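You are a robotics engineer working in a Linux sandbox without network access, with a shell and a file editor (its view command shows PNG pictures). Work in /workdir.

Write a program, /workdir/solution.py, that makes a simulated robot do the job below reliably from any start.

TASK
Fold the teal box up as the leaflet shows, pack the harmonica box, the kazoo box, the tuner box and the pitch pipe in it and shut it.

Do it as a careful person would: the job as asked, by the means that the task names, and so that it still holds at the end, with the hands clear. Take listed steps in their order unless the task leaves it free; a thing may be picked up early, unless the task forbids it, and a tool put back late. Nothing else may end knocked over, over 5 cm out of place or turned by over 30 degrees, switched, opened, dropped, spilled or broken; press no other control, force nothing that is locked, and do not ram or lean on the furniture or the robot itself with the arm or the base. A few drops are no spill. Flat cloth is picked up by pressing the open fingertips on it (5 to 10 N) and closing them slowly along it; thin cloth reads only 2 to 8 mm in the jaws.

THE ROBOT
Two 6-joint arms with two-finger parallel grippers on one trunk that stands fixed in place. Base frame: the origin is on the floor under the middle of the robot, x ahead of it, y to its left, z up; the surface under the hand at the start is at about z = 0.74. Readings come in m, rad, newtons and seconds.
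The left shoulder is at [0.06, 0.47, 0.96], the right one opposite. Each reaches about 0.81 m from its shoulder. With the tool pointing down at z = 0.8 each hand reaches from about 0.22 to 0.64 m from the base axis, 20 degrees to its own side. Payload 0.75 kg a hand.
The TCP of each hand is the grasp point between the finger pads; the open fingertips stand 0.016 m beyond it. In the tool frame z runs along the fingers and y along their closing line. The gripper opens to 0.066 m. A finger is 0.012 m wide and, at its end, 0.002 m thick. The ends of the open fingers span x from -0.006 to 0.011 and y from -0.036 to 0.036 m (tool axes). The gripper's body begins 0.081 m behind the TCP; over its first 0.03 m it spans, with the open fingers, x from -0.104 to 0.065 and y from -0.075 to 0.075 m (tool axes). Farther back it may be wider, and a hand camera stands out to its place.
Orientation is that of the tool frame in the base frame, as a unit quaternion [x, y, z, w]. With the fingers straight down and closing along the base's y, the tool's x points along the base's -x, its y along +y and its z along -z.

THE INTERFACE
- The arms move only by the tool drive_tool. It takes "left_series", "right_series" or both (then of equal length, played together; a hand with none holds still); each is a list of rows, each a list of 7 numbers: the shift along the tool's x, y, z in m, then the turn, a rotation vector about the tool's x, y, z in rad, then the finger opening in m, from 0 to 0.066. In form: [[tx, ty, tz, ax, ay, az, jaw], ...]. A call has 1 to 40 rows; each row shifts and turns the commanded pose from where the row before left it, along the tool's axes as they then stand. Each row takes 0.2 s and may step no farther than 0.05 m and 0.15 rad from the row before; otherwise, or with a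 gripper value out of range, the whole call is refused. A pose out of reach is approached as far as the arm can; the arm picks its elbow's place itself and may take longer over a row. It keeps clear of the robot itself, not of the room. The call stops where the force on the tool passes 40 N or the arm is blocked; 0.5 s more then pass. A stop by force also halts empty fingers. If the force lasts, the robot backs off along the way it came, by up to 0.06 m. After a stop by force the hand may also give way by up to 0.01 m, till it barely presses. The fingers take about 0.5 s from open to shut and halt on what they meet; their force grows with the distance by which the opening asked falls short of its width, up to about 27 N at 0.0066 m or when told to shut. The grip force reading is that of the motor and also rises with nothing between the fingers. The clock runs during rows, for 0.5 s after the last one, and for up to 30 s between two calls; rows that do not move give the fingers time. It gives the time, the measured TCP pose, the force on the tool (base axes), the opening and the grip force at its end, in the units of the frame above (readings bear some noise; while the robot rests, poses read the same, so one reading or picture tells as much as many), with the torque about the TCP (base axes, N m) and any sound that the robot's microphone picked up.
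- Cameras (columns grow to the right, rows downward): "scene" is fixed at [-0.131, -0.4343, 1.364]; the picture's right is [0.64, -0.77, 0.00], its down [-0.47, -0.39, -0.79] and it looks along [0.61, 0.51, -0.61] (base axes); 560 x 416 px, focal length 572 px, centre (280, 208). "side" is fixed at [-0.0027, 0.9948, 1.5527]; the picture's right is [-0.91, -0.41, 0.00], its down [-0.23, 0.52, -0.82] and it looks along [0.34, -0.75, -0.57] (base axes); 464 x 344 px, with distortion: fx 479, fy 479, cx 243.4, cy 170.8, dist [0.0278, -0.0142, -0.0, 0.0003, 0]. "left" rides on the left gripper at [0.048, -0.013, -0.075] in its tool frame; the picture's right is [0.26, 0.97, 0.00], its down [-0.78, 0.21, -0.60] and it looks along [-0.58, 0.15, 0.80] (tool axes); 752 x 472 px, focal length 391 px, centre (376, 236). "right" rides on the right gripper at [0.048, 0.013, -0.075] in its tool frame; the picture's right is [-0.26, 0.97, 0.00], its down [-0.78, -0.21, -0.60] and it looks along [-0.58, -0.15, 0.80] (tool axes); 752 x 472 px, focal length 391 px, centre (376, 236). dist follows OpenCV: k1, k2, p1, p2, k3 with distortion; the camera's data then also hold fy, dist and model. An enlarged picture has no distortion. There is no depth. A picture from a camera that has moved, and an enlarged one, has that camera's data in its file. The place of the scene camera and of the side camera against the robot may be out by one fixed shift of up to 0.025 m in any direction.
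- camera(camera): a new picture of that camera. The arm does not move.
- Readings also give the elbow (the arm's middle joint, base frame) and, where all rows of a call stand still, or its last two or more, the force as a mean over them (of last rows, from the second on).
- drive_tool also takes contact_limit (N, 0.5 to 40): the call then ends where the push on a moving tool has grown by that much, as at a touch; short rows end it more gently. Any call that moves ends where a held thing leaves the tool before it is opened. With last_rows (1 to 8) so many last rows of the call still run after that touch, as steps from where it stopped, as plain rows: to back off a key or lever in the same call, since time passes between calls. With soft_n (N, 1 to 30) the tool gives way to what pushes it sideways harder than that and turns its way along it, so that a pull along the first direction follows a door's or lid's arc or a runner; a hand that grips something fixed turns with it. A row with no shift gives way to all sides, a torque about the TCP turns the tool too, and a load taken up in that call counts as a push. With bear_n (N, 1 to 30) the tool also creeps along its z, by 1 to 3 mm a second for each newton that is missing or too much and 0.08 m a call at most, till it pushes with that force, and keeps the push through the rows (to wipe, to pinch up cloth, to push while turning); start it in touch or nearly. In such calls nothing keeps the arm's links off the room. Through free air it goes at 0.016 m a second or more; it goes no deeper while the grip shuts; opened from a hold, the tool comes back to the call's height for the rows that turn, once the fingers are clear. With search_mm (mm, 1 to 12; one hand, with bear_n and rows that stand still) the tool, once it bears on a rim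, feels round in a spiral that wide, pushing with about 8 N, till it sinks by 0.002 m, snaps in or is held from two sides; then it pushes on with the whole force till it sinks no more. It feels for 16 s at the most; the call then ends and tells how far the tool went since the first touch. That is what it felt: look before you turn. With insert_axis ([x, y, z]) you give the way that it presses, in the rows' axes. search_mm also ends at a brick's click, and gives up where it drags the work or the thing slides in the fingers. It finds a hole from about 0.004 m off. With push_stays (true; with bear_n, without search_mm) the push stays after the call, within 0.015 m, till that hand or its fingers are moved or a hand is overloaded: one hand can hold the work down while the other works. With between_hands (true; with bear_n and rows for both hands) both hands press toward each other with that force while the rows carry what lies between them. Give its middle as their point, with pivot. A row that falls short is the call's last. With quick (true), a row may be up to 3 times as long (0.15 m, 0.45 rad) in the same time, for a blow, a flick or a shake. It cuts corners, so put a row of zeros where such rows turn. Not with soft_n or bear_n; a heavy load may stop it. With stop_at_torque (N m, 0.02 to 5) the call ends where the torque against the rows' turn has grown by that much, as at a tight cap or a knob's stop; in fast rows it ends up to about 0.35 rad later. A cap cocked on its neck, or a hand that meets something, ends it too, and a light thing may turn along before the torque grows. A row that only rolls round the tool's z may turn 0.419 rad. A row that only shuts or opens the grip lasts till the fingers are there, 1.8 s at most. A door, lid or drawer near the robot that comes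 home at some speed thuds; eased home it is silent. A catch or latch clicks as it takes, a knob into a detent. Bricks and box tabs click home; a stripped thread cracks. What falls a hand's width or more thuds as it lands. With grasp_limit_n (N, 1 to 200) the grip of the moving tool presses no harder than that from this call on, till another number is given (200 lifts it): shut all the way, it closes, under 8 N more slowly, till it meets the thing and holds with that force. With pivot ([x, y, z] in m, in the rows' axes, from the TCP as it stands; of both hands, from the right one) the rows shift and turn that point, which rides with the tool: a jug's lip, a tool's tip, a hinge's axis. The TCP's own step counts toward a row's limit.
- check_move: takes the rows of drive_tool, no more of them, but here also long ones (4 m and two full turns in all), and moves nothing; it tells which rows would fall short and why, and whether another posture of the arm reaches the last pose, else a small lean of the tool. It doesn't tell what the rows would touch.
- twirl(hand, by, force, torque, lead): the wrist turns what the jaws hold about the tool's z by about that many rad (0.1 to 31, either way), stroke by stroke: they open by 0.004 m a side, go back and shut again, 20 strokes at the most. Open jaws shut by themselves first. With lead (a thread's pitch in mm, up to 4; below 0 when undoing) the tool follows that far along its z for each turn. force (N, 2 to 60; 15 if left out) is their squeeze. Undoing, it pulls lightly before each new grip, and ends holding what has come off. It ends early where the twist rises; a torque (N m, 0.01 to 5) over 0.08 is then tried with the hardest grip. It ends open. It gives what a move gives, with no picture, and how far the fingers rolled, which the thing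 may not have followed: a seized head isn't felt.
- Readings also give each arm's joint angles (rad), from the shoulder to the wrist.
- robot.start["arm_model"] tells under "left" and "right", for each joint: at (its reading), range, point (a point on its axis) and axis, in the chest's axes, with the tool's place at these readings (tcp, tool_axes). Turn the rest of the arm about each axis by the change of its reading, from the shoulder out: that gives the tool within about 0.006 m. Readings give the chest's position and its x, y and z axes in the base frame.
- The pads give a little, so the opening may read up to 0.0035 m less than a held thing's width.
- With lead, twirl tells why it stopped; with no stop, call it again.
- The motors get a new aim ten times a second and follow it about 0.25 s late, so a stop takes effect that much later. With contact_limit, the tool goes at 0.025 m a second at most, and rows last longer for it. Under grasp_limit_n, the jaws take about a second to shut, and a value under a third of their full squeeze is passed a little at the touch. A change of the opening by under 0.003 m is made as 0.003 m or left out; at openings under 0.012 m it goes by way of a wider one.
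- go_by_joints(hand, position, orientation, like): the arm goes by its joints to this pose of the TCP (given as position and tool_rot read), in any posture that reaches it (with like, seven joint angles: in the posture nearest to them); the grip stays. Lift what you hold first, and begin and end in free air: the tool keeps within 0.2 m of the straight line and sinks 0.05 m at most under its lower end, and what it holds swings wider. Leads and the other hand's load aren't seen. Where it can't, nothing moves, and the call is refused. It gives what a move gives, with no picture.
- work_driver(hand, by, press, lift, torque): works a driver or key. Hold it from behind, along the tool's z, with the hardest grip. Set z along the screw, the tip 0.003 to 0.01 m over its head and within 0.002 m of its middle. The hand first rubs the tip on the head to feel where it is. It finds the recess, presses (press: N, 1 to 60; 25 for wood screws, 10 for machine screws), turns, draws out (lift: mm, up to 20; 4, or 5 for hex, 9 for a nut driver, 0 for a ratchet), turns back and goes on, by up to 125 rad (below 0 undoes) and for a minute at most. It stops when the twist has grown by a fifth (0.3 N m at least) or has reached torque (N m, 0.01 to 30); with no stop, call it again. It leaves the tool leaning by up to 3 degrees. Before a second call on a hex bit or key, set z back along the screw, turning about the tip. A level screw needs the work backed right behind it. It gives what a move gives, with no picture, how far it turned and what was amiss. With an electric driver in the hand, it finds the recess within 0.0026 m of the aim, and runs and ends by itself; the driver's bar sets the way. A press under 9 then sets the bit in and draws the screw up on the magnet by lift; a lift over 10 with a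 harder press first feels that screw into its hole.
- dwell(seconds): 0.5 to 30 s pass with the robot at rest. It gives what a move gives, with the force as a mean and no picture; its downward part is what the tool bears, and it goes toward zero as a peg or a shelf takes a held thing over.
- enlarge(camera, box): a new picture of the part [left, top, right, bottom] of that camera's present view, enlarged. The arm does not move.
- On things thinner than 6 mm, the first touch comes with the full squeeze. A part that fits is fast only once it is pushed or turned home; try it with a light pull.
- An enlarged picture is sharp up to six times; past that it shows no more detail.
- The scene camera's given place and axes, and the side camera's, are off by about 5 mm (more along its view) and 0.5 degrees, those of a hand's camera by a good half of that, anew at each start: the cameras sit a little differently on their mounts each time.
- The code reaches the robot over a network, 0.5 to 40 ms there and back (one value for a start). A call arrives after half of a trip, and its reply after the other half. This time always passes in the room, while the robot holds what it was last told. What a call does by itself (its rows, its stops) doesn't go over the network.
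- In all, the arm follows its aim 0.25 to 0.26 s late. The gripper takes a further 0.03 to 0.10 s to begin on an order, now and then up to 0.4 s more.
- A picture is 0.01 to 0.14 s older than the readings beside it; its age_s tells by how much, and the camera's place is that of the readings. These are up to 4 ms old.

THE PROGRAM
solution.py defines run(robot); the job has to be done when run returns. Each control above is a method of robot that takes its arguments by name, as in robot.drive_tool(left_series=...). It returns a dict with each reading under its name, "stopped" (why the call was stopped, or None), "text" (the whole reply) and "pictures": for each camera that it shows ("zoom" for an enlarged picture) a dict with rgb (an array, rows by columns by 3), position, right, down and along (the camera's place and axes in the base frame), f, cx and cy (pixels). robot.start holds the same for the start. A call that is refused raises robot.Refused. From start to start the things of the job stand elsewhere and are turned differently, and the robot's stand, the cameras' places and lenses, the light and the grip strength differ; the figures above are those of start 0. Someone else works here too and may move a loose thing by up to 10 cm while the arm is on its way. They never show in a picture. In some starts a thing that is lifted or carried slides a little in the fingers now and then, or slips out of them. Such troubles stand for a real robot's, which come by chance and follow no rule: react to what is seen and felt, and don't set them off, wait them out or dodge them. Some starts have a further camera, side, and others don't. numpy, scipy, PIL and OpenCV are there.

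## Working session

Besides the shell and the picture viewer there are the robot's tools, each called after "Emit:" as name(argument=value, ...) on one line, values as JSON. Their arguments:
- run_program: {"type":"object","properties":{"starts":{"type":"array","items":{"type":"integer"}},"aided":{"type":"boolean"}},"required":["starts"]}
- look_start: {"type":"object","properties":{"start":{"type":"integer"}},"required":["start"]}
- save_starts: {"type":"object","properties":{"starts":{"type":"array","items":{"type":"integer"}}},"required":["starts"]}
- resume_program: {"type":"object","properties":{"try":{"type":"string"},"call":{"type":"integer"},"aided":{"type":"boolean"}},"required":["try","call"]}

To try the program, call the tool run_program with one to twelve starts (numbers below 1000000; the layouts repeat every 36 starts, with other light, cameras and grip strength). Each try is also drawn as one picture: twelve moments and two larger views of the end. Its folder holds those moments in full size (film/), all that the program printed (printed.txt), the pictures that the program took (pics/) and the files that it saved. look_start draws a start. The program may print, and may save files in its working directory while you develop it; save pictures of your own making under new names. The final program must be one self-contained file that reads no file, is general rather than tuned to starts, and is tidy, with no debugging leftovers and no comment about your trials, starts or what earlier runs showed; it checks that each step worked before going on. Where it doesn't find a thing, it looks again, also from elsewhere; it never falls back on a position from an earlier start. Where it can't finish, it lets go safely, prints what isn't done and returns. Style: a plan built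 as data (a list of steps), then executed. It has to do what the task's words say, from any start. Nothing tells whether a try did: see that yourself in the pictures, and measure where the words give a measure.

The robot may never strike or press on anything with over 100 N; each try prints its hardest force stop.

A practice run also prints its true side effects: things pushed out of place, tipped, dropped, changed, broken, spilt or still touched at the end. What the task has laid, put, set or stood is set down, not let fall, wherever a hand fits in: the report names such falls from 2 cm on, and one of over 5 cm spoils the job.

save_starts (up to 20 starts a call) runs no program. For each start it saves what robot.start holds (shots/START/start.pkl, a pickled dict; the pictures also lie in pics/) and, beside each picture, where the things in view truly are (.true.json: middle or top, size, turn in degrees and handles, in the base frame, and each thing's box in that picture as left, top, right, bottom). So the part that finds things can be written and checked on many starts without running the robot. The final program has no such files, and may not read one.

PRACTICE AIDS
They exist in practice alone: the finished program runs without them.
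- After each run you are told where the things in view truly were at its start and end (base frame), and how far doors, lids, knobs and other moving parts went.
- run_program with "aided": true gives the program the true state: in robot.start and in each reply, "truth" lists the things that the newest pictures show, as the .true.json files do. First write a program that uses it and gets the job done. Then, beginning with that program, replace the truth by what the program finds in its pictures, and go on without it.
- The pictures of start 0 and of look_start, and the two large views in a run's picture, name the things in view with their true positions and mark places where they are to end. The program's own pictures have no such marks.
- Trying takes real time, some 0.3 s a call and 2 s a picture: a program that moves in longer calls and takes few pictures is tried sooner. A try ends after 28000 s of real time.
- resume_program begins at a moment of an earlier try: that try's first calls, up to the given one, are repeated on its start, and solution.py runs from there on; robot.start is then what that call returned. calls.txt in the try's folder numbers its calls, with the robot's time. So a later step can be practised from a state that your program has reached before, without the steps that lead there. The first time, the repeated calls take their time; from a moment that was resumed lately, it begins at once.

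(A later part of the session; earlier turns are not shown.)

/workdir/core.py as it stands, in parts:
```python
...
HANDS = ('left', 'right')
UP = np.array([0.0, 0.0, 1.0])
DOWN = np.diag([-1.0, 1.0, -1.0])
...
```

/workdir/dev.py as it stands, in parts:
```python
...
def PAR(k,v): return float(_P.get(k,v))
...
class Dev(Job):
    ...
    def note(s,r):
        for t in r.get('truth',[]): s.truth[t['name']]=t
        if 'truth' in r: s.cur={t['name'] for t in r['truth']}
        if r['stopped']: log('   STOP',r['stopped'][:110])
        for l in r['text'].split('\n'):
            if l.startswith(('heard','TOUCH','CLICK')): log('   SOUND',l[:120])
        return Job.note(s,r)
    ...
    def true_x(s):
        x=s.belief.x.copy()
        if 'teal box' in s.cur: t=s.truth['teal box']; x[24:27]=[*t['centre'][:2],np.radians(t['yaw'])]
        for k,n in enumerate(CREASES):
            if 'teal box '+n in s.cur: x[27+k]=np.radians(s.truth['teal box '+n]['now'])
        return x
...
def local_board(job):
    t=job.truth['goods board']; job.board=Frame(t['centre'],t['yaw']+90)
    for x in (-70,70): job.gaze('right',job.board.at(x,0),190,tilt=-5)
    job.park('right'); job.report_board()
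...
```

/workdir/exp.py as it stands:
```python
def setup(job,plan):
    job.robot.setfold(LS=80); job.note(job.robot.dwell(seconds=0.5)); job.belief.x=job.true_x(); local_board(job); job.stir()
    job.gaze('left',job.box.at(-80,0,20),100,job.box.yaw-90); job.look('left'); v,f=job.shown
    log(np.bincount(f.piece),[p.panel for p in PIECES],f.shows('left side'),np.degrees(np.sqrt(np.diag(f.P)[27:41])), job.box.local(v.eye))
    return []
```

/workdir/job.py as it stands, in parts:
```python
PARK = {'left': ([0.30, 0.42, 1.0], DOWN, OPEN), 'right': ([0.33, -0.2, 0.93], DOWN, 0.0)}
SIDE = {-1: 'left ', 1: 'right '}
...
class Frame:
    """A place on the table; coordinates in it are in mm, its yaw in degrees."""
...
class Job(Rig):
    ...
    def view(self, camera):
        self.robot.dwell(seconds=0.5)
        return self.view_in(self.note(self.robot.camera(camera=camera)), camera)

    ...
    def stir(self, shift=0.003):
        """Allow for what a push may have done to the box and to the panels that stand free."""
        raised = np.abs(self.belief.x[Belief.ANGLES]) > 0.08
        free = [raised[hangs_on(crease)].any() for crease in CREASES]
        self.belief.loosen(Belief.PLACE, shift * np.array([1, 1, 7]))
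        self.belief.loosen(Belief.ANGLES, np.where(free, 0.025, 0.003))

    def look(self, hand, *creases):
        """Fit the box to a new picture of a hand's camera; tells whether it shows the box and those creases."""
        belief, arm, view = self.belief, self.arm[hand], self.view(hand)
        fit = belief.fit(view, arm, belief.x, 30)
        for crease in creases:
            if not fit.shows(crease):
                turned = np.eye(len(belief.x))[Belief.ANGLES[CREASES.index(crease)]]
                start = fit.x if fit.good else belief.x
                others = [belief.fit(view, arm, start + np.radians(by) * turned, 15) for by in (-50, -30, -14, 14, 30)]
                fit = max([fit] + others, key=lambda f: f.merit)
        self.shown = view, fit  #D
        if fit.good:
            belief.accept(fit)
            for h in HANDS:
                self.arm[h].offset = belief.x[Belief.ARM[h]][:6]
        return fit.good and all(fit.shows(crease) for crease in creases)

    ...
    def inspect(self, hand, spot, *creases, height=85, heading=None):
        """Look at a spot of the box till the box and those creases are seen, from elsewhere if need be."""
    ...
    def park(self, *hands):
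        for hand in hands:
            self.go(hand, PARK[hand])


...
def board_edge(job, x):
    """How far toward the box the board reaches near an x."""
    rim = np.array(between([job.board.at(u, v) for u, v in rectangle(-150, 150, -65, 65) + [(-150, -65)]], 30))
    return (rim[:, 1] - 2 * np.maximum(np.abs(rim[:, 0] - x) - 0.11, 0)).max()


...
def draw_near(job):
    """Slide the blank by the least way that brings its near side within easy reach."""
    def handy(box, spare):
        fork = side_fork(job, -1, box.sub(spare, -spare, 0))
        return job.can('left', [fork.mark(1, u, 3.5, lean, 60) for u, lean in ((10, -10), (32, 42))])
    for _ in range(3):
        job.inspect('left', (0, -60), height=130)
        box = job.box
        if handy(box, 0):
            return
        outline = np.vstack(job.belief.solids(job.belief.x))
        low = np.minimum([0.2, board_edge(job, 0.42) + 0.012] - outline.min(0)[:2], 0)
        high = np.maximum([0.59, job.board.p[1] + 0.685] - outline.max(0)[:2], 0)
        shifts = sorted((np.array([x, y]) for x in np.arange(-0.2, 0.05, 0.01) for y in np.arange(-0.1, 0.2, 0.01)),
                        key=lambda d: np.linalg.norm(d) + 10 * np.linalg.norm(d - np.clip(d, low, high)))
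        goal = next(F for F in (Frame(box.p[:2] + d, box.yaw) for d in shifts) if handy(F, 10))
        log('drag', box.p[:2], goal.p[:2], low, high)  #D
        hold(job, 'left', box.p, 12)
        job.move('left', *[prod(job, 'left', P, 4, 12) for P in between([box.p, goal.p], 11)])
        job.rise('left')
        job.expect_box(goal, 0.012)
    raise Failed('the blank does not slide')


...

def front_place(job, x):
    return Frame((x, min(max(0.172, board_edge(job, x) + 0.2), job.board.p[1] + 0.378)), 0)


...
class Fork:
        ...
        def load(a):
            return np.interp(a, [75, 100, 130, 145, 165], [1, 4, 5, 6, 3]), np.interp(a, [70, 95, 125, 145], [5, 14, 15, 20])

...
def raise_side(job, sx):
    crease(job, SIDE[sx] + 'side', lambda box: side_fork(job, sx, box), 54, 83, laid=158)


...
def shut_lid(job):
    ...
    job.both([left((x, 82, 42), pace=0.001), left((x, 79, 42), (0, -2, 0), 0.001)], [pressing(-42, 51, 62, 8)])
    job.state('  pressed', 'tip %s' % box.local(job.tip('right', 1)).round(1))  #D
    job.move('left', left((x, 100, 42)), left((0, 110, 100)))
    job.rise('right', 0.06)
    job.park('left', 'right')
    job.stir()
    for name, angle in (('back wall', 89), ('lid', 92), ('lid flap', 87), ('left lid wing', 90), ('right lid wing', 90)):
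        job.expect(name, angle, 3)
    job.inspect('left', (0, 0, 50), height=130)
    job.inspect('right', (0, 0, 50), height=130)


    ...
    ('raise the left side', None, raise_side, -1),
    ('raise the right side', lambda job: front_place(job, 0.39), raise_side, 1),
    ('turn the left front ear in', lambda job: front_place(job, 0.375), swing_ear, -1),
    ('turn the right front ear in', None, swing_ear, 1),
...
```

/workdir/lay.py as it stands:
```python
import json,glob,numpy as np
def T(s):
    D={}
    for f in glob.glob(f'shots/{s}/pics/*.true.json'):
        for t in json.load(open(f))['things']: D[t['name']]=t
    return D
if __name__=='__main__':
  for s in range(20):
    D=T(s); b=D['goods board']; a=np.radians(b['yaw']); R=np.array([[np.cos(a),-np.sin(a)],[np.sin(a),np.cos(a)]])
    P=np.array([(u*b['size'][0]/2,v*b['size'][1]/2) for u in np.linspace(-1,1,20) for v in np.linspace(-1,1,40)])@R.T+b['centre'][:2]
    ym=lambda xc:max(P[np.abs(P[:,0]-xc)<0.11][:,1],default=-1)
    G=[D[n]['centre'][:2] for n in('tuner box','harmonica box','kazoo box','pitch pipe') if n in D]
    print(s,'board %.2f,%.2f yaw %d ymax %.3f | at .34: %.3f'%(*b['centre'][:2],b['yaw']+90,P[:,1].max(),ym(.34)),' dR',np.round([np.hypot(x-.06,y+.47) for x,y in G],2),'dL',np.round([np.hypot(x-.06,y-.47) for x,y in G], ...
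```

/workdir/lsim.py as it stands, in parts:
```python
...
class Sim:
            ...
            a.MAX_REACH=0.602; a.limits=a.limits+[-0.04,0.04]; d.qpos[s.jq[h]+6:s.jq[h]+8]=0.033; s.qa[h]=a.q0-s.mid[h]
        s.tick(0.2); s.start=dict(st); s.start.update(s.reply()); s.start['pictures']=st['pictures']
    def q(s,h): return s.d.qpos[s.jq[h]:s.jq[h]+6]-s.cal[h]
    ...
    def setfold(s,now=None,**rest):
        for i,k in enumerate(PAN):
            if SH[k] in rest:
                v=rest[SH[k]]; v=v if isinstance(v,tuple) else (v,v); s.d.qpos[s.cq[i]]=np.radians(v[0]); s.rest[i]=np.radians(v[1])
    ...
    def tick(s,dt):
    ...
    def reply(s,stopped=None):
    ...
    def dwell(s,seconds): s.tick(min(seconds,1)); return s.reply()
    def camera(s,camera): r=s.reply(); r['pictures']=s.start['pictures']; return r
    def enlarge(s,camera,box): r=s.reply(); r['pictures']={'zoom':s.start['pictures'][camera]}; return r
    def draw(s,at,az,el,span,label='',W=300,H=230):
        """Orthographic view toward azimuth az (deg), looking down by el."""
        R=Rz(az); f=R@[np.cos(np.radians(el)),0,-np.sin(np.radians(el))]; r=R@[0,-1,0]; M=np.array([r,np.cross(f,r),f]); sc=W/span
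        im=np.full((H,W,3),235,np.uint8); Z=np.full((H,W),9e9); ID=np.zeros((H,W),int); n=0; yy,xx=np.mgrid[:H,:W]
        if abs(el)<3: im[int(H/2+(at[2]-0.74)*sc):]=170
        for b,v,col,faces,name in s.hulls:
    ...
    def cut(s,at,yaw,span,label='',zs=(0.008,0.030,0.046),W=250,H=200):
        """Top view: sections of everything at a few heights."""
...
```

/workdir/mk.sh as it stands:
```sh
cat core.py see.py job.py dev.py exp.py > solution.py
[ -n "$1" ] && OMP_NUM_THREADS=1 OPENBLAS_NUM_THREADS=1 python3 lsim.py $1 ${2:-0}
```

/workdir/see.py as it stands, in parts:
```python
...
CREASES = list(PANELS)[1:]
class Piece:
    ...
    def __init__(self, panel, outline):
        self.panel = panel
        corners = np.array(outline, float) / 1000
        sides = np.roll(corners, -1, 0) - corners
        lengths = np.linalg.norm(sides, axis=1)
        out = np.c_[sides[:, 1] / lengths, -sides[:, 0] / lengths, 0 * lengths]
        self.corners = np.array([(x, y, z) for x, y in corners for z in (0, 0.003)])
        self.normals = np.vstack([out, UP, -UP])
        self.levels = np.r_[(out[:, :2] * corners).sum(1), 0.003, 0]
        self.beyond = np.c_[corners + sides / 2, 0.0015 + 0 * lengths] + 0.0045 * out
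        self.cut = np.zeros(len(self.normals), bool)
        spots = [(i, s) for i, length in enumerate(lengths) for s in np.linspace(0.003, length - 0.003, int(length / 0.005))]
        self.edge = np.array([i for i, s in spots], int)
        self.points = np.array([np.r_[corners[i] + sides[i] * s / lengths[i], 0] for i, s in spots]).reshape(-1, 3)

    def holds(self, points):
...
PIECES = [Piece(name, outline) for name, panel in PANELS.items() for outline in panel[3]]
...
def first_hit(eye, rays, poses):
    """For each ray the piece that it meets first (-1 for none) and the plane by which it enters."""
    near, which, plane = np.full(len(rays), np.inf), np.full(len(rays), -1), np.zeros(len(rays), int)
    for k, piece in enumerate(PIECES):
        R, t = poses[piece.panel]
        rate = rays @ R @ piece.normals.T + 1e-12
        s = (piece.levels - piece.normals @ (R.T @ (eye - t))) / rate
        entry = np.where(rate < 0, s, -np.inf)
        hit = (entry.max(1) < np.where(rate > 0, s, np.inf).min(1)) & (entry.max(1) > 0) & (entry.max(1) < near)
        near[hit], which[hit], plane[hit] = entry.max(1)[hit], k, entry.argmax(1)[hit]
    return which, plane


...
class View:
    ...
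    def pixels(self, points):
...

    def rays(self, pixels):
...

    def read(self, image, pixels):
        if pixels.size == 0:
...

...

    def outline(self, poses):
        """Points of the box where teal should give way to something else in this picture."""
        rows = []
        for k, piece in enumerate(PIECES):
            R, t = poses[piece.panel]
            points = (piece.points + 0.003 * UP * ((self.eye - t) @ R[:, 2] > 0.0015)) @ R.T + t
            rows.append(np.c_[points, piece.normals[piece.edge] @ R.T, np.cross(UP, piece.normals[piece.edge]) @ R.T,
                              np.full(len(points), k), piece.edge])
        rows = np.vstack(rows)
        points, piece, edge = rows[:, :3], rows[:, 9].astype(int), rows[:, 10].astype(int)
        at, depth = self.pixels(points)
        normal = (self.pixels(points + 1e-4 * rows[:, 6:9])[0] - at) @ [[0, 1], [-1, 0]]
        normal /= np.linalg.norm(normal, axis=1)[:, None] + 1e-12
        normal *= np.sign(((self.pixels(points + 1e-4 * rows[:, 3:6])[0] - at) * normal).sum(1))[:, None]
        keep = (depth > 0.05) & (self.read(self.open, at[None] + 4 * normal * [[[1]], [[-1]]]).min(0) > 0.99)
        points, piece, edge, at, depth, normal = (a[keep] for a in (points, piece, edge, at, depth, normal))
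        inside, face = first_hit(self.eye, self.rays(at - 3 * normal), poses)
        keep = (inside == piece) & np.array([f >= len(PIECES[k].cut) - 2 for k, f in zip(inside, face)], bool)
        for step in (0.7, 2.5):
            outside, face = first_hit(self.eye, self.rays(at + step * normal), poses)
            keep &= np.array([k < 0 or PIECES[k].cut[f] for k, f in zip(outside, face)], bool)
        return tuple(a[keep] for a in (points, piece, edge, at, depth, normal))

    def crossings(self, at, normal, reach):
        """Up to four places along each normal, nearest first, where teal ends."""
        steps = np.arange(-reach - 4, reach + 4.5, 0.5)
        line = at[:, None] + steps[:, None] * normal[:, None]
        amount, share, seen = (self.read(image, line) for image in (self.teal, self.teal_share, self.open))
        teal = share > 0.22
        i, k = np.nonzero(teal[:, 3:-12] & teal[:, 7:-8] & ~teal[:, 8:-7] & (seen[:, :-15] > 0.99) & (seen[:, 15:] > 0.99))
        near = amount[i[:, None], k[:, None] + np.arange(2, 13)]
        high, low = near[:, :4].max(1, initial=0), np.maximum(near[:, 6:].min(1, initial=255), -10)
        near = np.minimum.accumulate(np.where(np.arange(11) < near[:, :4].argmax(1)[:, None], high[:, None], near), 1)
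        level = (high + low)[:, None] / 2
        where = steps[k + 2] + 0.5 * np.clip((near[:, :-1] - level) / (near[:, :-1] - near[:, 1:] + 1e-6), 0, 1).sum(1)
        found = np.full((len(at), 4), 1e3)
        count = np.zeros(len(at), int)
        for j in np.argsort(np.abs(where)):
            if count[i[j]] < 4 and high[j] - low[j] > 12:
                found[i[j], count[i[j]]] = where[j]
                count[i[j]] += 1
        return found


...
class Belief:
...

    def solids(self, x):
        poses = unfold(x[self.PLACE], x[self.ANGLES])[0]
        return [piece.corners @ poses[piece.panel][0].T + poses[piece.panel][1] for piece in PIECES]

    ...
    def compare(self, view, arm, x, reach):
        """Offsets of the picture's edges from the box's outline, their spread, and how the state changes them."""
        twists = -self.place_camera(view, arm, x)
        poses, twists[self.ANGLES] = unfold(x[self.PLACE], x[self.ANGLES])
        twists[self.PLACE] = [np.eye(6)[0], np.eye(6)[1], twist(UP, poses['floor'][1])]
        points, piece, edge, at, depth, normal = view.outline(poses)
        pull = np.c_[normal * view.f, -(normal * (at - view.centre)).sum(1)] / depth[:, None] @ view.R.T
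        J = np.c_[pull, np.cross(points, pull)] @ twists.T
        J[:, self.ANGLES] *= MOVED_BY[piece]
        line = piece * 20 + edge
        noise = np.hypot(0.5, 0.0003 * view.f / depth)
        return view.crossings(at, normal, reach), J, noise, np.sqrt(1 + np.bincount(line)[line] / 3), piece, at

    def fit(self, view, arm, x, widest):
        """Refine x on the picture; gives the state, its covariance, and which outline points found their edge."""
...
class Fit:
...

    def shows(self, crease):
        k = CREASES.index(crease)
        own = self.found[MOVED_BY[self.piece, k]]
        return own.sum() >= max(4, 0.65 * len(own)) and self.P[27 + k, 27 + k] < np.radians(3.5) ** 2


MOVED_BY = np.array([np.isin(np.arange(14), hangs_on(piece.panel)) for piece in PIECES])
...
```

```bash
cd /workdir && python3 - <<'EOF'
s=open('lsim.py').read()
s=s.replace("""    def camera(s,camera): r=s.reply(); r['pictures']=s.start['pictures']; return r""",
"""    def camera(s,camera):
        r=s.reply(); c=dict(s.st0['pictures'][camera]); r['pictures']={camera:c}
        if camera in HANDS:
            D=Rot.from_quat(r[camera+'_tool_rot']).as_matrix()@Rot.from_quat(s.st0[camera+'_tool_rot']).as_matrix().T
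            c['position']=r[camera+'_position']+D@(c['position']-np.array(s.st0[camera+'_position']))
            for k in('right','down','along'): c[k]=D@c[k]
        return r""").replace("s.tick(0.2); s.start=dict(st);","s.st0=st; s.tick(0.2); s.start=dict(st);")
open('lsim.py','w').write(s)
EOF
echo > exp.py; sh mk.sh 2 | cut -c1-130 | grep -v touch
```

```text
0 == 0 find the blank box 399,105,18 
spot box [-0.03  -0.078  0.   ] 20 0.599
0 == 1 sight the left hand box 399,105,18 
4 look1 l 94/94 |  sd5.0
7 look2 l 38/38 |  sd2.8
10 look3 l 133/133 |  sd1.6
17 look4 l 43/43 |  sd1.7
21 look5 l 102/102 |  sd2.9
26 look6 l 54/54 |  sd1.5
26 == 2 sight the right hand box 398,105,18 
33 look7 r 138/138 |  sd2.8
36 look8 r 63/63 |  sd2.6
40 look9 r 211/211 |  sd2.0
44 look10 r 60/60 |  sd1.6
48 look11 r 86/86 |  sd1.4
48 == 3 find the board box 398,106,18 
board at [ 0.423 -0.188] 4.0 err [0. 0.] 0.0 edge -0.119
56 == 4 draw the blank near box 398,106,18 
60 look12 l 84/84 |  sd0.8
60 == 5 raise the left side box 398,106,18 
62 look13 l 51/51 | LS=-0~0.1 sd0.7
70   fold 38 LS=30 gap 46.1 of 57.2
75 look14 l 49/49 LS=9 | LS=9~1.2 sd1.0
85   fold 59 box 403,108,18 LS=50 gap 45.6 of 54.7
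90 look15 l 49/49 LS=21 | LS=21~1.0 sd1.1
101   fold 75 LS=70 gap 44.4 of 49.9
107 look16 l 50/50 LS=33 | LS=33~0.8 sd1.1
116   fold 93 LS=95 gap 38.8 of 42.2
122 look17 l 52/52 LS=48 | LS=48~0.6 sd1.1
131   fold 114 LS=115 gap 23.9 of 25.8
137 look18 l 48/48 box 406,109,18 LS=61 | LS=61~0.5 sd1.1
   STOP force 41
147   laid 158 box 403,109,19 LS=140 
   STOP force 41
154 look19 l 54/54 LS=80 | LS=80~0.3 sd1.1
   STOP force 40
163   laid 164 LS=139 
   STOP force 42
170 look20 l 55/55 LS=80 | LS=80~0.3 sd1.1
170 == 6 raise the right side box 403,110,19 LS=80 
171 look21 l 62/62 | LS=80~0.2 sd0.9
181 look22 l 68/68 box 389,170,0 | LS=78~0.3 sd1.2
184 look23 l 54/54 LS=78 | RS=-0~0.4 sd0.8
192   fold 38 RS=38 gap 56.2 of 57.5
197 look24 l 75/75 box 385,171,0 RS=14 | RS=14~1.1 sd0.9
208   fold 66 box 377,172,0 RS=59 gap 46.5 of 53.9
214 look25 l 57/57 RS=31 | RS=31~1.6 sd0.9
222   fold 91 RS=96 gap 39.8 of 44.0
228 look26 l 58/58 box 370,174,0 RS=49 | RS=49~1.1 sd1.1
237   fold 111 RS=114 gap 26.9 of 28.6
243 look27 l 58/58 box 364,176,0 RS=60 | RS=60~0.8 sd1.1
253   laid 158 box 360,178,-1 RS=145 RF=-7 RB=-7 
261 look28 l 65/65 RS=81 RF=-0 RB=-0 | RS=81~0.6 sd1.1
   STOP force 41
270   laid 164 box 358,181,-1 RS=139 
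279 look29 l 64/64 RS=81 | RS=81~0.6 sd1.1
279 == 7 turn the left front ear in box 356,181,-1 LS=78 RS=81 
282 look30 l 68/68 | LS=78~0.4 sd0.8
293 look31 l 68/68 box 373,170,0 RS=78 | LS=78~0.3 sd1.1
295 look32 l 42/42 | LF=-0~0.3 LS=78~0.3 sd0.7
323   swung LS=74 LF=145 gap 2.2
340 look33 l 45/45 LS=78 LF=78 | LF=78~0.4 LS=78~1.3 sd1.0
344 == 8 turn the right front ear in box 373,171,0 LS=78 RS=78 LF=78 
348 look34 l 60/60 | RF=-0~0.4 RS=78~0.5 sd0.8
   STOP force 43
366   swung RS=81 gap 2.2
   STOP force 42
383 look35 l 57/57 RS=78 RF=40 | RF=40~0.5 RS=78~0.5 sd1.0
405   swung RS=76 RF=146 gap 2.2
422 look36 l 63/63 RS=78 RF=78 | RF=78~0.7 RS=78~0.5 sd0.9
426 == 9 bend the wall top box 374,171,0 LS=78 RS=78 LF=78 RF=78 
430 look37 l 33/33 | WT=0~0.6 sd0.8
442   fold 38 WT=24 IW=12 gap 50.7 of 58.9
447 look38 l 35/35 box 374,173,0 WT=7 IW=0 | WT=7~1.6 sd1.2
456   fold 53 WT=40 IW=14 gap 49.6 of 56.5
461 look39 l 33/33 box 374,176,0 WT=15 IW=0 | WT=15~2.0 sd1.2
461 == 10 raise the front wall and roll the inner wall over box 374,176,0 LS=78 RS=78 LF=78 RF=78 WT=15 
463 look40 l 35/35 | WT=15~1.8 sd0.9
480   up 13,34 FW=11 WT=38 IW=11 
481   up 42,33 FW=37 
483   up 16,17 FW=13 WT=19 IW=2 
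488   up 41,33 FW=40 WT=35 IW=9 
489   up 88,33 FW=89 LF=94 RF=94 WT=31 
491   up 88,55 FW=92 LF=101 RF=101 WT=37 
493   up 89,86 LS=81 RS=81 LF=109 RF=109 WT=62 IW=12 
505   taken LS=90 RS=90 FW=85 LF=89 RF=89 WT=83 IW=45 gap 33.6
513   curl FW=89 WT=95 IW=57 gap 29.2
517   curl box 375,178,0 tilt1 WT=66 IW=115 gap 8.5
521 look41 l 36/36 box 376,173,0 WT=83 IW=97 | FW=89~1.0 sd1.0
521 == 11 press the tabs home box 376,173,0 LS=89 RS=89 FW=89 LF=90 RF=90 WT=83 IW=97 
   STOP force 40
529   pressed WT=89 IW=90 tip [ 51.1 -72.7  51.7] F [ 0.39078992 -0.13192175  0.63396319]
535   pressed tip [-53.6 -71.8  51.2] F [-0.47906164  1.45669634 39.85407109]
537 == 12 turn the left back ear in box 376,173,0 LS=90 RS=90 FW=89 LF=90 RF=90 WT=88 IW=92 
538 look42 l 42/42 | LS=90~0.4 sd1.0
548 look43 l 42/42 box 431,119,0 WT=81 IW=98 | LS=89~0.4 sd1.7
550 look44 l 111/111 | LB=-0~1.6 sd0.7
557   pinned tip [ 20.8 -68.9  55.1] F [-1.75115966 -1.95772062 28.95649284]
565   swept LB=165 WT=90 IW=90 
577 look45 l 119/119 LB=90 WT=83 IW=97 | LB=90~0.6 sd0.7
577 == 13 turn the right back ear in box 431,119,0 LS=89 RS=89 FW=89 LF=90 RF=90 LB=90 WT=83 IW=97 
579 look46 l 43/43 | RB=-0~0.6 sd0.7
586   pinned tip [ 20.9 -69.   55.1] F [ 0.04786093 -0.4926458  28.86261396]
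596   swept RB=166 WT=90 IW=90 
607 look47 l 52/52 RB=91 WT=83 IW=97 | RB=91~0.6 sd0.9
607 == 14 fold the left wing box 431,119,0 LS=89 RS=89 FW=89 LF=90 RF=90 LB=90 RB=91 WT=83 IW=97 
610 look48 l 84/84 | LW=0~0.8 sd0.7
618   fold 38 LW=32 gap 44.6 of 55.8
624 look49 l 82/82 LW=10 | LW=10~2.1 sd1.0
633   fold 72 WT=80 IW=99 LW=66 gap 42.5 of 48.4
638 look50 l 82/82 LW=31 | LW=31~1.6 sd1.0
651   fold 109 LW=107 gap 31.7 of 33.8
657 look51 l 83/83 LW=56 | LW=56~0.9 sd1.0
668   laid 166 box 428,120,0 LW=166 
676 look52 l 99/99 LW=93 | LW=93~0.6 sd0.9
676 == 15 fold the right wing box 426,120,0 LS=89 RS=89 FW=89 LF=90 RF=90 LB=90 RB=90 WT=80 IW=99 LW=93 
679 look53 l 68/68 | RW=0~0.8 sd0.7
688   fold 38 RW=37 gap 56.8 of 58.4
693 look54 l 67/67 RW=13 | RW=13~2.6 sd0.9
702   fold 77 box 423,119,0 RW=72 gap 42.8 of 48.5
708 look55 l 68/68 RW=37 | RW=37~2.5 sd0.9
718   fold 119 RW=123 gap 24.1 of 26.8
724 look56 l 66/66 box 419,119,1 RW=66 | RW=66~0.9 sd0.9
734   laid 166 box 412,121,1 RW=164 
742 look57 l 65/65 box 415,123,1 RW=92 | RW=92~0.7 sd0.9
742 == 16 fold the flap box 415,123,1 LS=89 RS=89 FW=89 LF=90 RF=90 LB=90 RB=90 WT=80 IW=99 LW=90 RW=92 
746 look58 l 40/40 | FL=0~0.9 sd0.9
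755   fold 38 FL=29 gap 46.2 of 56.9
760 look59 l 39/39 FL=10 | FL=10~2.7 sd1.8
770   fold 72 box 414,121,1 FL=60 gap 44.3 of 48.8
776 look60 l 39/39 FL=29 | FL=29~2.4 sd1.6
786   fold 103 box 407,117,0 tilt1 FL=105 gap 32.7 of 36.9
792 look61 l 44/44 box 402,114,0 FL=55 | FL=55~1.1 sd1.9
792 == 17 raise the back wall box 402,114,0 LS=89 RS=89 FW=89 LF=90 RF=90 LB=90 RB=90 WT=80 IW=99 FL=55 LW=90 RW=89 
796 look62 l 41/41 | LS=89~0.4 sd0.8
806 look63 l 40/40 box 360,89,-19 | LS=89~0.4 sd1.7
810 look64 l 53/53 | FL=54~1.1 sd0.8
816   pinned WT=86 IW=94 tip [ 11.  -67.5  55.1] F [ 0.77922735  2.03730624 29.92238741]
824   lifted tilt2 BW=57 WT=90 IW=89 LID=10 FL=49 gap 1.9
829   lowered BW=23 LID=-1 FL=54 
837   upright BW=90 LID=9 
853 look65 r 109/109 BW=41 WT=83 IW=97 LID=-1 | BW=41~1.0 sd1.6
853 == 18 pack the tuner box box 361,91,-19 LS=89 RS=89 FW=89 BW=41 LF=90 RF=90 LB=90 RB=90 WT=83 IW=97 FL=54 LW=90 RW=89 
869   gripped box 362,94,-19 tuner box tilt 24 gap 43.1 grip 22
880 == 19 pack the pitch pipe box 363,96,-19 LS=89 RS=89 FW=89 BW=41 LF=90 RF=90 LB=90 RB=90 WT=80 IW=99 FL=54 LW=90 RW=89 
889   gripped pitch pipe tilt 6 gap 46.2 grip 22
901 == 20 pack the kazoo box box 363,97,-19 LS=89 RS=89 FW=89 BW=41 LF=90 RF=90 LB=90 RB=90 WT=80 IW=99 FL=54 LW=90 RW=89 
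910   gripped kazoo box tilt 18 gap 29.1 grip 22
922 == 21 pack the harmonica box box 364,98,-19 LS=89 RS=89 FW=89 BW=41 LF=90 RF=90 LB=90 RB=90 WT=80 IW=99 FL=54 LW=90 RW=89 
930   gripped harmonica box tilt 21 gap 33.1 grip 22
942 == 22 shut the lid box 365,98,-18 LS=89 RS=89 FW=89 BW=41 LF=90 RF=90 LB=90 RB=90 WT=80 IW=99 FL=54 LW=90 RW=89 
944 look76 r 103/103 | BW=41~0.8 sd1.6
954   pinned WT=83 IW=97 tip [ 21.4 -68.8  55.3] F [ 1.70599891  2.15588245 29.07360763]
962   over BW=90 WT=90 IW=90 LID=54 
971   both WT=83 IW=97 LID=57 FL=68 
975   behind 
977   tuck box 366,95,-18 BW=84 LID=72 FL=106 left 84.3 miss [-1.5  1.5 -1.2]
979   tuck LID=85 FL=101 left 82.6 miss [-1.5  0.5  1.2]
982   opened FL=91 
983   pressed BW=89 LID=93 FL=86 tip [-19.6 -44.8  47.5]
996 look77 l BAD 9/9 WT=80 IW=100 |  sd2.7
998 look78 l 32/32 |  sd1.9
   STOP force 42
   SOUND TOUCH leftrail/rightrail TOUCH leftf-1/rightrail
FAILED run:1571 | shut_lid:1376 | inspect:753 | gaze:742 | go:747 Failed('the right arm was stopped on its way')
1000 == END box 366,94,-18 LS=90 RS=90 FW=89 BW=87 LF=90 RF=90 LB=90 RB=90 WT=80 IW=100 LID=94 FL=86 LW=90 RW=89 
left [0. 0. 0. 0. 0. 0. 0. 0. 0. 0. 0. 0.]
right [0. 0. 0. 0. 0. 0. 0. 0. 0. 0. 0. 0.]
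sim 1000s real 97s
```

```bash
cd /workdir && python3 - <<'EOF'
s=open('job.py').read()
s=s.replace("54, 83, laid=158)","54, 77, laid=152)")
s=s.replace("""    job.inspect('left', (0, 0, 50), height=130)
    job.inspect('right', (0, 0, 50), height=130)
""","""    for hand in HANDS:
        job.inspect(hand, (0, 0, 30), height=200)
        job.park(hand)
""")
open('job.py','w').write(s)
EOF
sh mk.sh; cat > batch.sh <<'EOF'
# sh batch.sh "starts" : local runs, two at a time, logs in tmp/L<start>.txt
cp solution.py tmp/sol_batch.py
echo $1 | tr ' ' '\n' | xargs -P 2 -I{} sh -c 'W={} SOL=/workdir/tmp/sol_batch.py OMP_NUM_THREADS=1 OPENBLAS_NUM_THREADS=1 python3 lsim.py {} ${SEED:-0} > tmp/L{}.txt 2>&1'
for s in $1; do echo "$s: $(grep -c STOP tmp/L$s.txt) stops; $(grep -h TOUCH tmp/L$s.txt | tr -d '\n' | sed 's/SOUND//g;s/  */ /g' | cut -c1-100) $(grep '^[0-9]* == ' tmp/L$s.txt | tail -2 | head -1 | cut -c1-32) $(grep FAILED tmp/L$s.txt | cut -c8-220)"; done
EOF
timeout 575 sh batch.sh "0 1 3 4 5 6 7 8 9 10"
```

```text
0: 2 stops;  326 == 8 turn the right front ea run:1572 | swing_ear:1075 | go:746 | travel:224 | posture:116 | ik:96 Unreachable('left arm: too far')
1: 2 stops;  TOUCH leftd405/rightrail 227 == 7 turn the left front ear run:1572 | swing_ear:1067 | inspect:758 Failed('cannot make out the left front ear and left side')
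3: 0 stops;  58 == 5 raise the left side box  run:1572 | raise_side:1034 | crease:1022 | stroke:969 | move:921 | move:217 | path:181 | ik:103 Unreachable('left arm: joint at its end [ 0.65  1.19  0.73  0.    1.93 -1.57]')
4: 1 stops;  315 == 8 turn the right front ea run:1572 | swing_ear:1075 | go:746 | travel:224 | posture:116 | ik:96 Unreachable('left arm: too far')
5: 0 stops;  58 == 5 raise the left side box  run:1572 | raise_side:1034 | crease:1024 | lay:1000 | move:921 | move:217 | path:181 | ik:103 Unreachable('left arm: joint at its end [ 0.4   1.19  0.68  0.34  1.92 -1.08]')
6: 4 stops;  316 == 8 turn the right front ea run:1572 | swing_ear:1075 | go:746 | travel:224 | posture:116 | ik:96 Unreachable('left arm: too far')
7: 3 stops;  879 == 22 shut the lid box 366,9 
8: 0 stops;  876 == 22 shut the lid box 362,1 
9: 0 stops;  60 == 5 raise the left side box  run:1572 | raise_side:1034 | crease:1024 | lay:1000 | move:921 | move:217 | path:181 | ik:103 Unreachable('left arm: joint at its end [ 0.82  1.18  0.72  0.31  1.91 -1.12]')
10: 1 stops;  322 == 8 turn the right front ea run:1572 | swing_ear:1075 | go:746 | travel:224 | posture:116 | ik:96 Unreachable('left arm: too far')
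```

```bash
cd /workdir && tail -14 tmp/L1.txt | cut -c1-150; grep -B3 TOUCH tmp/L1.txt | cut -c1-120; grep -B1 -A1 STOP tmp/L6.txt tmp/L7.txt | cut -c1-120; python3 lay.py | cut -c1-150; python3 -c "
import pickle;st=pickle.load(open('shots/2/start.pkl','rb'));print(st['arm_model']['left']['range'])"
```

```text
227 look25 l 65/65 RS=80 RF=-0 RB=-0 | RS=80~0.6 sd1.1
227 == 7 turn the left front ear in box 363,179,0 LS=76 RS=80 
230 look26 l 66/66 | LS=76~0.3 sd0.8
241 look27 l 68/68 box 373,173,0 RS=78 | LS=77~0.3 sd1.1
243 look28 l UNSEEN 33/33 | LF=-0~0.3 LS=77~0.3 sd0.9
245 look29 l UNSEEN 113/113 | LF=-0~0.3 LS=77~0.2 sd1.0
248 look30 l UNSEEN 70/70 | LF=-0~0.3 LS=76~0.2 sd0.9
spot box [ 0.048 -0.06   0.   ] 28 0.644
253 look34 l UNSEEN 37/37 | LF=-0~0.3 LS=76~0.2 sd1.3
FAILED run:1572 | swing_ear:1067 | inspect:758 Failed('cannot make out the left front ear and left side')
253 == END box 373,173,0 LS=76 RS=78 
left [0. 0. 0. 0. 0. 0. 0. 0. 0. 0. 0. 0.]
right [0. 0. 0. 0. 0. 0. 0. 0. 0. 0. 0. 0.]
sim 253s real 36s
4 look1 l 87/87 |  sd4.5
7 look2 l 35/35 |  sd2.8
11 look3 l 130/130 |  sd1.4
   SOUND TOUCH leftd405/rightrail
tmp/L6.txt-136 look18 l 44/44 LS=63 | LS=63~0.5 sd1.2
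tmp/L6.txt:   STOP force 40
tmp/L6.txt-146   laid 152 box 417,189,8 LS=140 
--
tmp/L6.txt-320 look32 l 59/59 | RF=-0~0.4 RS=77~0.5 sd1.3
tmp/L6.txt:   STOP force 44
tmp/L6.txt-338   swung RS=81 gap 2.2
tmp/L6.txt:   STOP force 43
tmp/L6.txt:   STOP force 41
tmp/L6.txt-352 look33 l 59/59 RS=77 | RF=-0~0.4 RS=77~0.6 sd1.3
--
tmp/L7.txt-138 look18 l 42/42 LS=66 | LS=66~0.6 sd1.4
tmp/L7.txt:   STOP force 40
tmp/L7.txt-147   laid 152 box 393,158,-20 LS=140 
tmp/L7.txt:   STOP force 42
tmp/L7.txt-155 look19 l 57/57 LS=79 | LS=79~0.3 sd1.2
--
tmp/L7.txt-316 look37 l 57/57 | RF=-0~0.4 RS=77~0.5 sd1.3
tmp/L7.txt:   STOP force 43
tmp/L7.txt-335   swung RS=83 gap 2.2
0 board 0.43,-0.17 yaw 5 ymax -0.092 | at .34: -0.103  dR [0.38 0.44 0.5  0.57] dL [0.7  0.72 0.75 0.79]
1 board 0.47,-0.20 yaw -20 ymax -0.093 | at .34: -0.093  dR [0.43 0.47 0.51 0.56] dL [0.7  0.76 0.82 0.88]
2 board 0.42,-0.19 yaw 4 ymax -0.113 | at .34: -0.121  dR [0.37 0.43 0.49 0.55] dL [0.71 0.73 0.77 0.8 ]
3 board 0.55,-0.14 yaw 5 ymax -0.061 | at .34: -0.083  dR [0.49 0.55 0.62 0.69] dL [0.72 0.76 0.8  0.84]
4 board 0.48,-0.15 yaw -14 ymax -0.047 | at .34: -0.047  dR [0.47 0.51 0.56 0.61] dL [0.67 0.72 0.77 0.83]
5 board 0.44,-0.11 yaw 14 ymax -0.013 | at .34: -0.044  dR [0.43 0.49 0.55 0.62] dL [0.67 0.68 0.71 0.74]
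6 board 0.42,-0.09 yaw 0 ymax -0.026 | at .34: -0.026  dR [0.45 0.5  0.55 0.61] dL [0.61 0.65 0.69 0.73]
7 board 0.42,-0.15 yaw -18 ymax -0.046 | at .34: -0.046  dR [0.43 0.46 0.49 0.54] dL [0.64 0.69 0.74 0.8 ]
8 board 0.38,-0.16 yaw 222 ymax -0.015 | at .34: -0.015  dR [0.56 0.48 0.41 0.33] dL [0.69 0.7  0.72 0.74]
9 board 0.43,-0.19 yaw 10 ymax -0.098 | at .34: -0.119  dR [0.37 0.43 0.5  0.57] dL [0.72 0.74 0.77 0.8 ]
10 board 0.39,-0.16 yaw 158 ymax -0.046 | at .34: -0.046  dR [0.51 0.47 0.44 0.42] dL [0.8  0.74 0.69 0.63]
11 board 0.42,-0.12 yaw 195 ymax -0.023 | at .34: -0.051  dR [0.61 0.54 0.47 0.41] dL [0.74 0.71 0.69 0.68]
12 board 0.46,-0.10 yaw -87 ymax 0.054 | at .34: 0.050  dR [0.63 0.57 0.53 0.48] dL [0.6  0.66 0.72 0.79]
13 board 0.46,-0.07 yaw 197 ymax 0.040 | at .34: -0.003  dR [0.67 0.6  0.54 0.47] dL [0.72 0.68 0.66 0.64]
14 board 0.43,-0.11 yaw 16 ymax -0.007 | at .34: -0.039  dR [0.42 0.48 0.55 0.62] dL [0.67 0.68 0.7  0.73]
15 board 0.43,-0.18 yaw -1 ymax -0.108 | at .34: -0.108  dR [0.39 0.44 0.5  0.56] dL [0.69 0.73 0.76 0.81]
16 board 0.44,-0.09 yaw 13 ymax 0.003 | at .34: -0.026  dR [0.44 0.5  0.56 0.63] dL [0.65 0.67 0.69 0.73]
17 board 0.42,-0.07 yaw -24 ymax 0.054 | at .34: 0.054  dR [0.52 0.53 0.55 0.59] dL [0.55 0.61 0.68 0.74]
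18 board 0.42,-0.10 yaw 3 ymax -0.023 | at .34: -0.030  dR [0.44 0.49 0.55 0.61] dL [0.62 0.65 0.69 0.73]
19 board 0.43,-0.10 yaw -6 ymax -0.022 | at .34: -0.022  dR [0.46 0.5  0.54 0.6 ] dL [0.62 0.66 0.7  0.76]
[[-3.05433, 3.05433], [-1.81514, 1.22173], [0.0, 0.0], [0.03491, 3.10669], [-3.05433, 3.05433], [-1.8326, 2.19911], [-3.05433, 3.05433]]
```

```bash
cd /workdir && python3 - <<'EOF'
s=open('see.py').read()
a=s.index('    def outline(self'); b=s.index('    def crossings(self')
s=s[:a]+'''    def outline(self, poses):
        """Points of the box where teal should give way to something else in this picture, with normals that way."""
        rows = []
        for k, piece in enumerate(PIECES):
            R, t = poses[piece.panel]
            rows.append(np.c_[piece.points @ R.T + t, np.cross(UP, piece.normals[piece.edge]) @ R.T, 20 * k + piece.edge])
        rows = np.vstack(rows)
        at, depth = self.pixels(rows[:, :3])
        normal = (self.pixels(rows[:, :3] + 1e-4 * rows[:, 3:6])[0] - at) @ [[0, 1], [-1, 0]]
        normal /= np.linalg.norm(normal, axis=1)[:, None] + 1e-12
        across = at + np.array([-2.7, -0.7, 0.7, 2.7])[:, None, None] * normal
        keep = (depth > 0.05) & (self.read(self.open, across).min(0) > 0.99)
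        rows, at, depth, normal = (a[keep] for a in (rows, at, depth, normal))
        hit, bare = (a.reshape(4, -1) for a in first_hit(self.eye, self.rays(across[:, keep].reshape(-1, 2)), poses))
        line = rows[:, 6].astype(int)
        keep = (bare[0] == bare[1]) & (bare[1] != bare[2]) & (bare[2] == bare[3]) & (hit[1:3] == line // 20).any(0)
        normal[bare[0]] *= -1
        return tuple(a[keep] for a in (rows[:, :3], line, at, depth, normal))

'''+s[b:]
s=s.replace('''        self.edge = np.array([i for i, s in spots], int)
        self.points = np.array([np.r_[corners[i] + sides[i] * s / lengths[i], 0] for i, s in spots]).reshape(-1, 3)
''','''        self.edge = np.repeat([i for i, s in spots], 2)
        self.points = np.array([np.r_[corners[i] + sides[i] * s / lengths[i], z] for i, s in spots for z in (0, 0.003)])
''')
s=s.replace('''    """For each ray the piece that it meets first (-1 for none) and the plane by which it enters."""
    near, which, plane = np.full(len(rays), np.inf), np.full(len(rays), -1), np.zeros(len(rays), int)
''','''    """For each ray the piece that it meets first (-1 for none), and whether it ends on anything but teal."""
    near, which, bare = np.full(len(rays), np.inf), np.full(len(rays), -1), np.ones(len(rays), bool)
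''').replace('''        near[hit], which[hit], plane[hit] = entry.max(1)[hit], k, entry.argmax(1)[hit]
    return which, plane''','''        near[hit], which[hit], bare[hit] = entry[hit].max(1), k, piece.cut[entry[hit].argmax(1)]
    return which, bare''')
s=s.replace("points, piece, edge, at, depth, normal = view.outline(poses)","points, line, at, depth, normal = view.outline(poses)")
s=s.replace('''        J[:, self.ANGLES] *= MOVED_BY[piece]
        line = piece * 20 + edge
''','''        piece = line // 20
        J[:, self.ANGLES] *= MOVED_BY[piece]
''')
s=s.replace("own.sum() >= max(4, 0.65 * len(own)) and","own.sum() >= max(least, 0.65 * len(own)) and").replace("def shows(self, crease):","def shows(self, crease, least):")
s=s.replace('''    def solids(self, x):''','''    def unsure(self, crease):
        k = self.ANGLES[CREASES.index(crease)]
        return self.P[k, k] > np.radians(3.5) ** 2

    def solids(self, x):''')
open('see.py','w').write(s)
s=open('job.py').read()
s=s.replace('''        fit = belief.fit(view, arm, belief.x, 30)
        for crease in creases:
            if not fit.shows(crease):''','''        fit, least = belief.fit(view, arm, belief.x, 30), {crease: 5 * belief.unsure(crease) for crease in creases}
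        for crease in creases:
            if not fit.shows(crease, least[crease]):''').replace("all(fit.shows(crease) for crease in creases)","all(fit.shows(crease, least[crease]) for crease in creases)")
s=s.replace("'right': ([0.33, -0.2, 0.93], DOWN, 0.0)","'right': ([0.31, -0.28, 0.95], DOWN, 0.0)")
s=s.replace("if handy(box, 0):","if handy(box, 14):").replace("if handy(F, 10))","if handy(F, 24))")
s=s.replace('''def front_place(job, x):
    return Frame((x, min(max(0.172, board_edge(job, x) + 0.2), job.board.p[1] + 0.378)), 0)
''','''def front_place(job, outward=0):
    """Where both hands reach the front, clear of the board and of what stands beyond the lid."""
    y = min(max(0.195, board_edge(job, 0.38) + 0.2), job.board.p[1] + 0.378)
    return Frame((min(0.375, 0.2 + 0.92 * y) + outward, y), 0)
''').replace("lambda job: front_place(job, 0.39)","lambda job: front_place(job, 0.018)").replace("lambda job: front_place(job, 0.375)","front_place")
open('job.py','w').write(s)
EOF
OMP_NUM_THREADS=1 python3 t2.py runs/006_start2 2 2>&1 | cut -c1-170 | sed -n '1,3p;19,22p;35,36p'
cat > exp.py <<'EOF'
def setup(job,plan):
    job.robot.setfold(LS=77,RS=PAR('rs',77),LF=78); job.note(job.robot.dwell(seconds=0.5)); job.belief.x=job.true_x(); local_board(job); job.stir()
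    job.robot.trace=1
    return plan[8:9]
EOF
BOX="(0.375,0.195,0)" sh mk.sh 7 | cut -c1-190 | grep -B12 -m1 STOP
```

```text
Traceback (most recent call last):
  File "/workdir/t2.py", line 18, in <module>
    v.joints=np.array(rd[h+'_joint angles'])[JOINTS]; v.teal_maps=v.teal()
```

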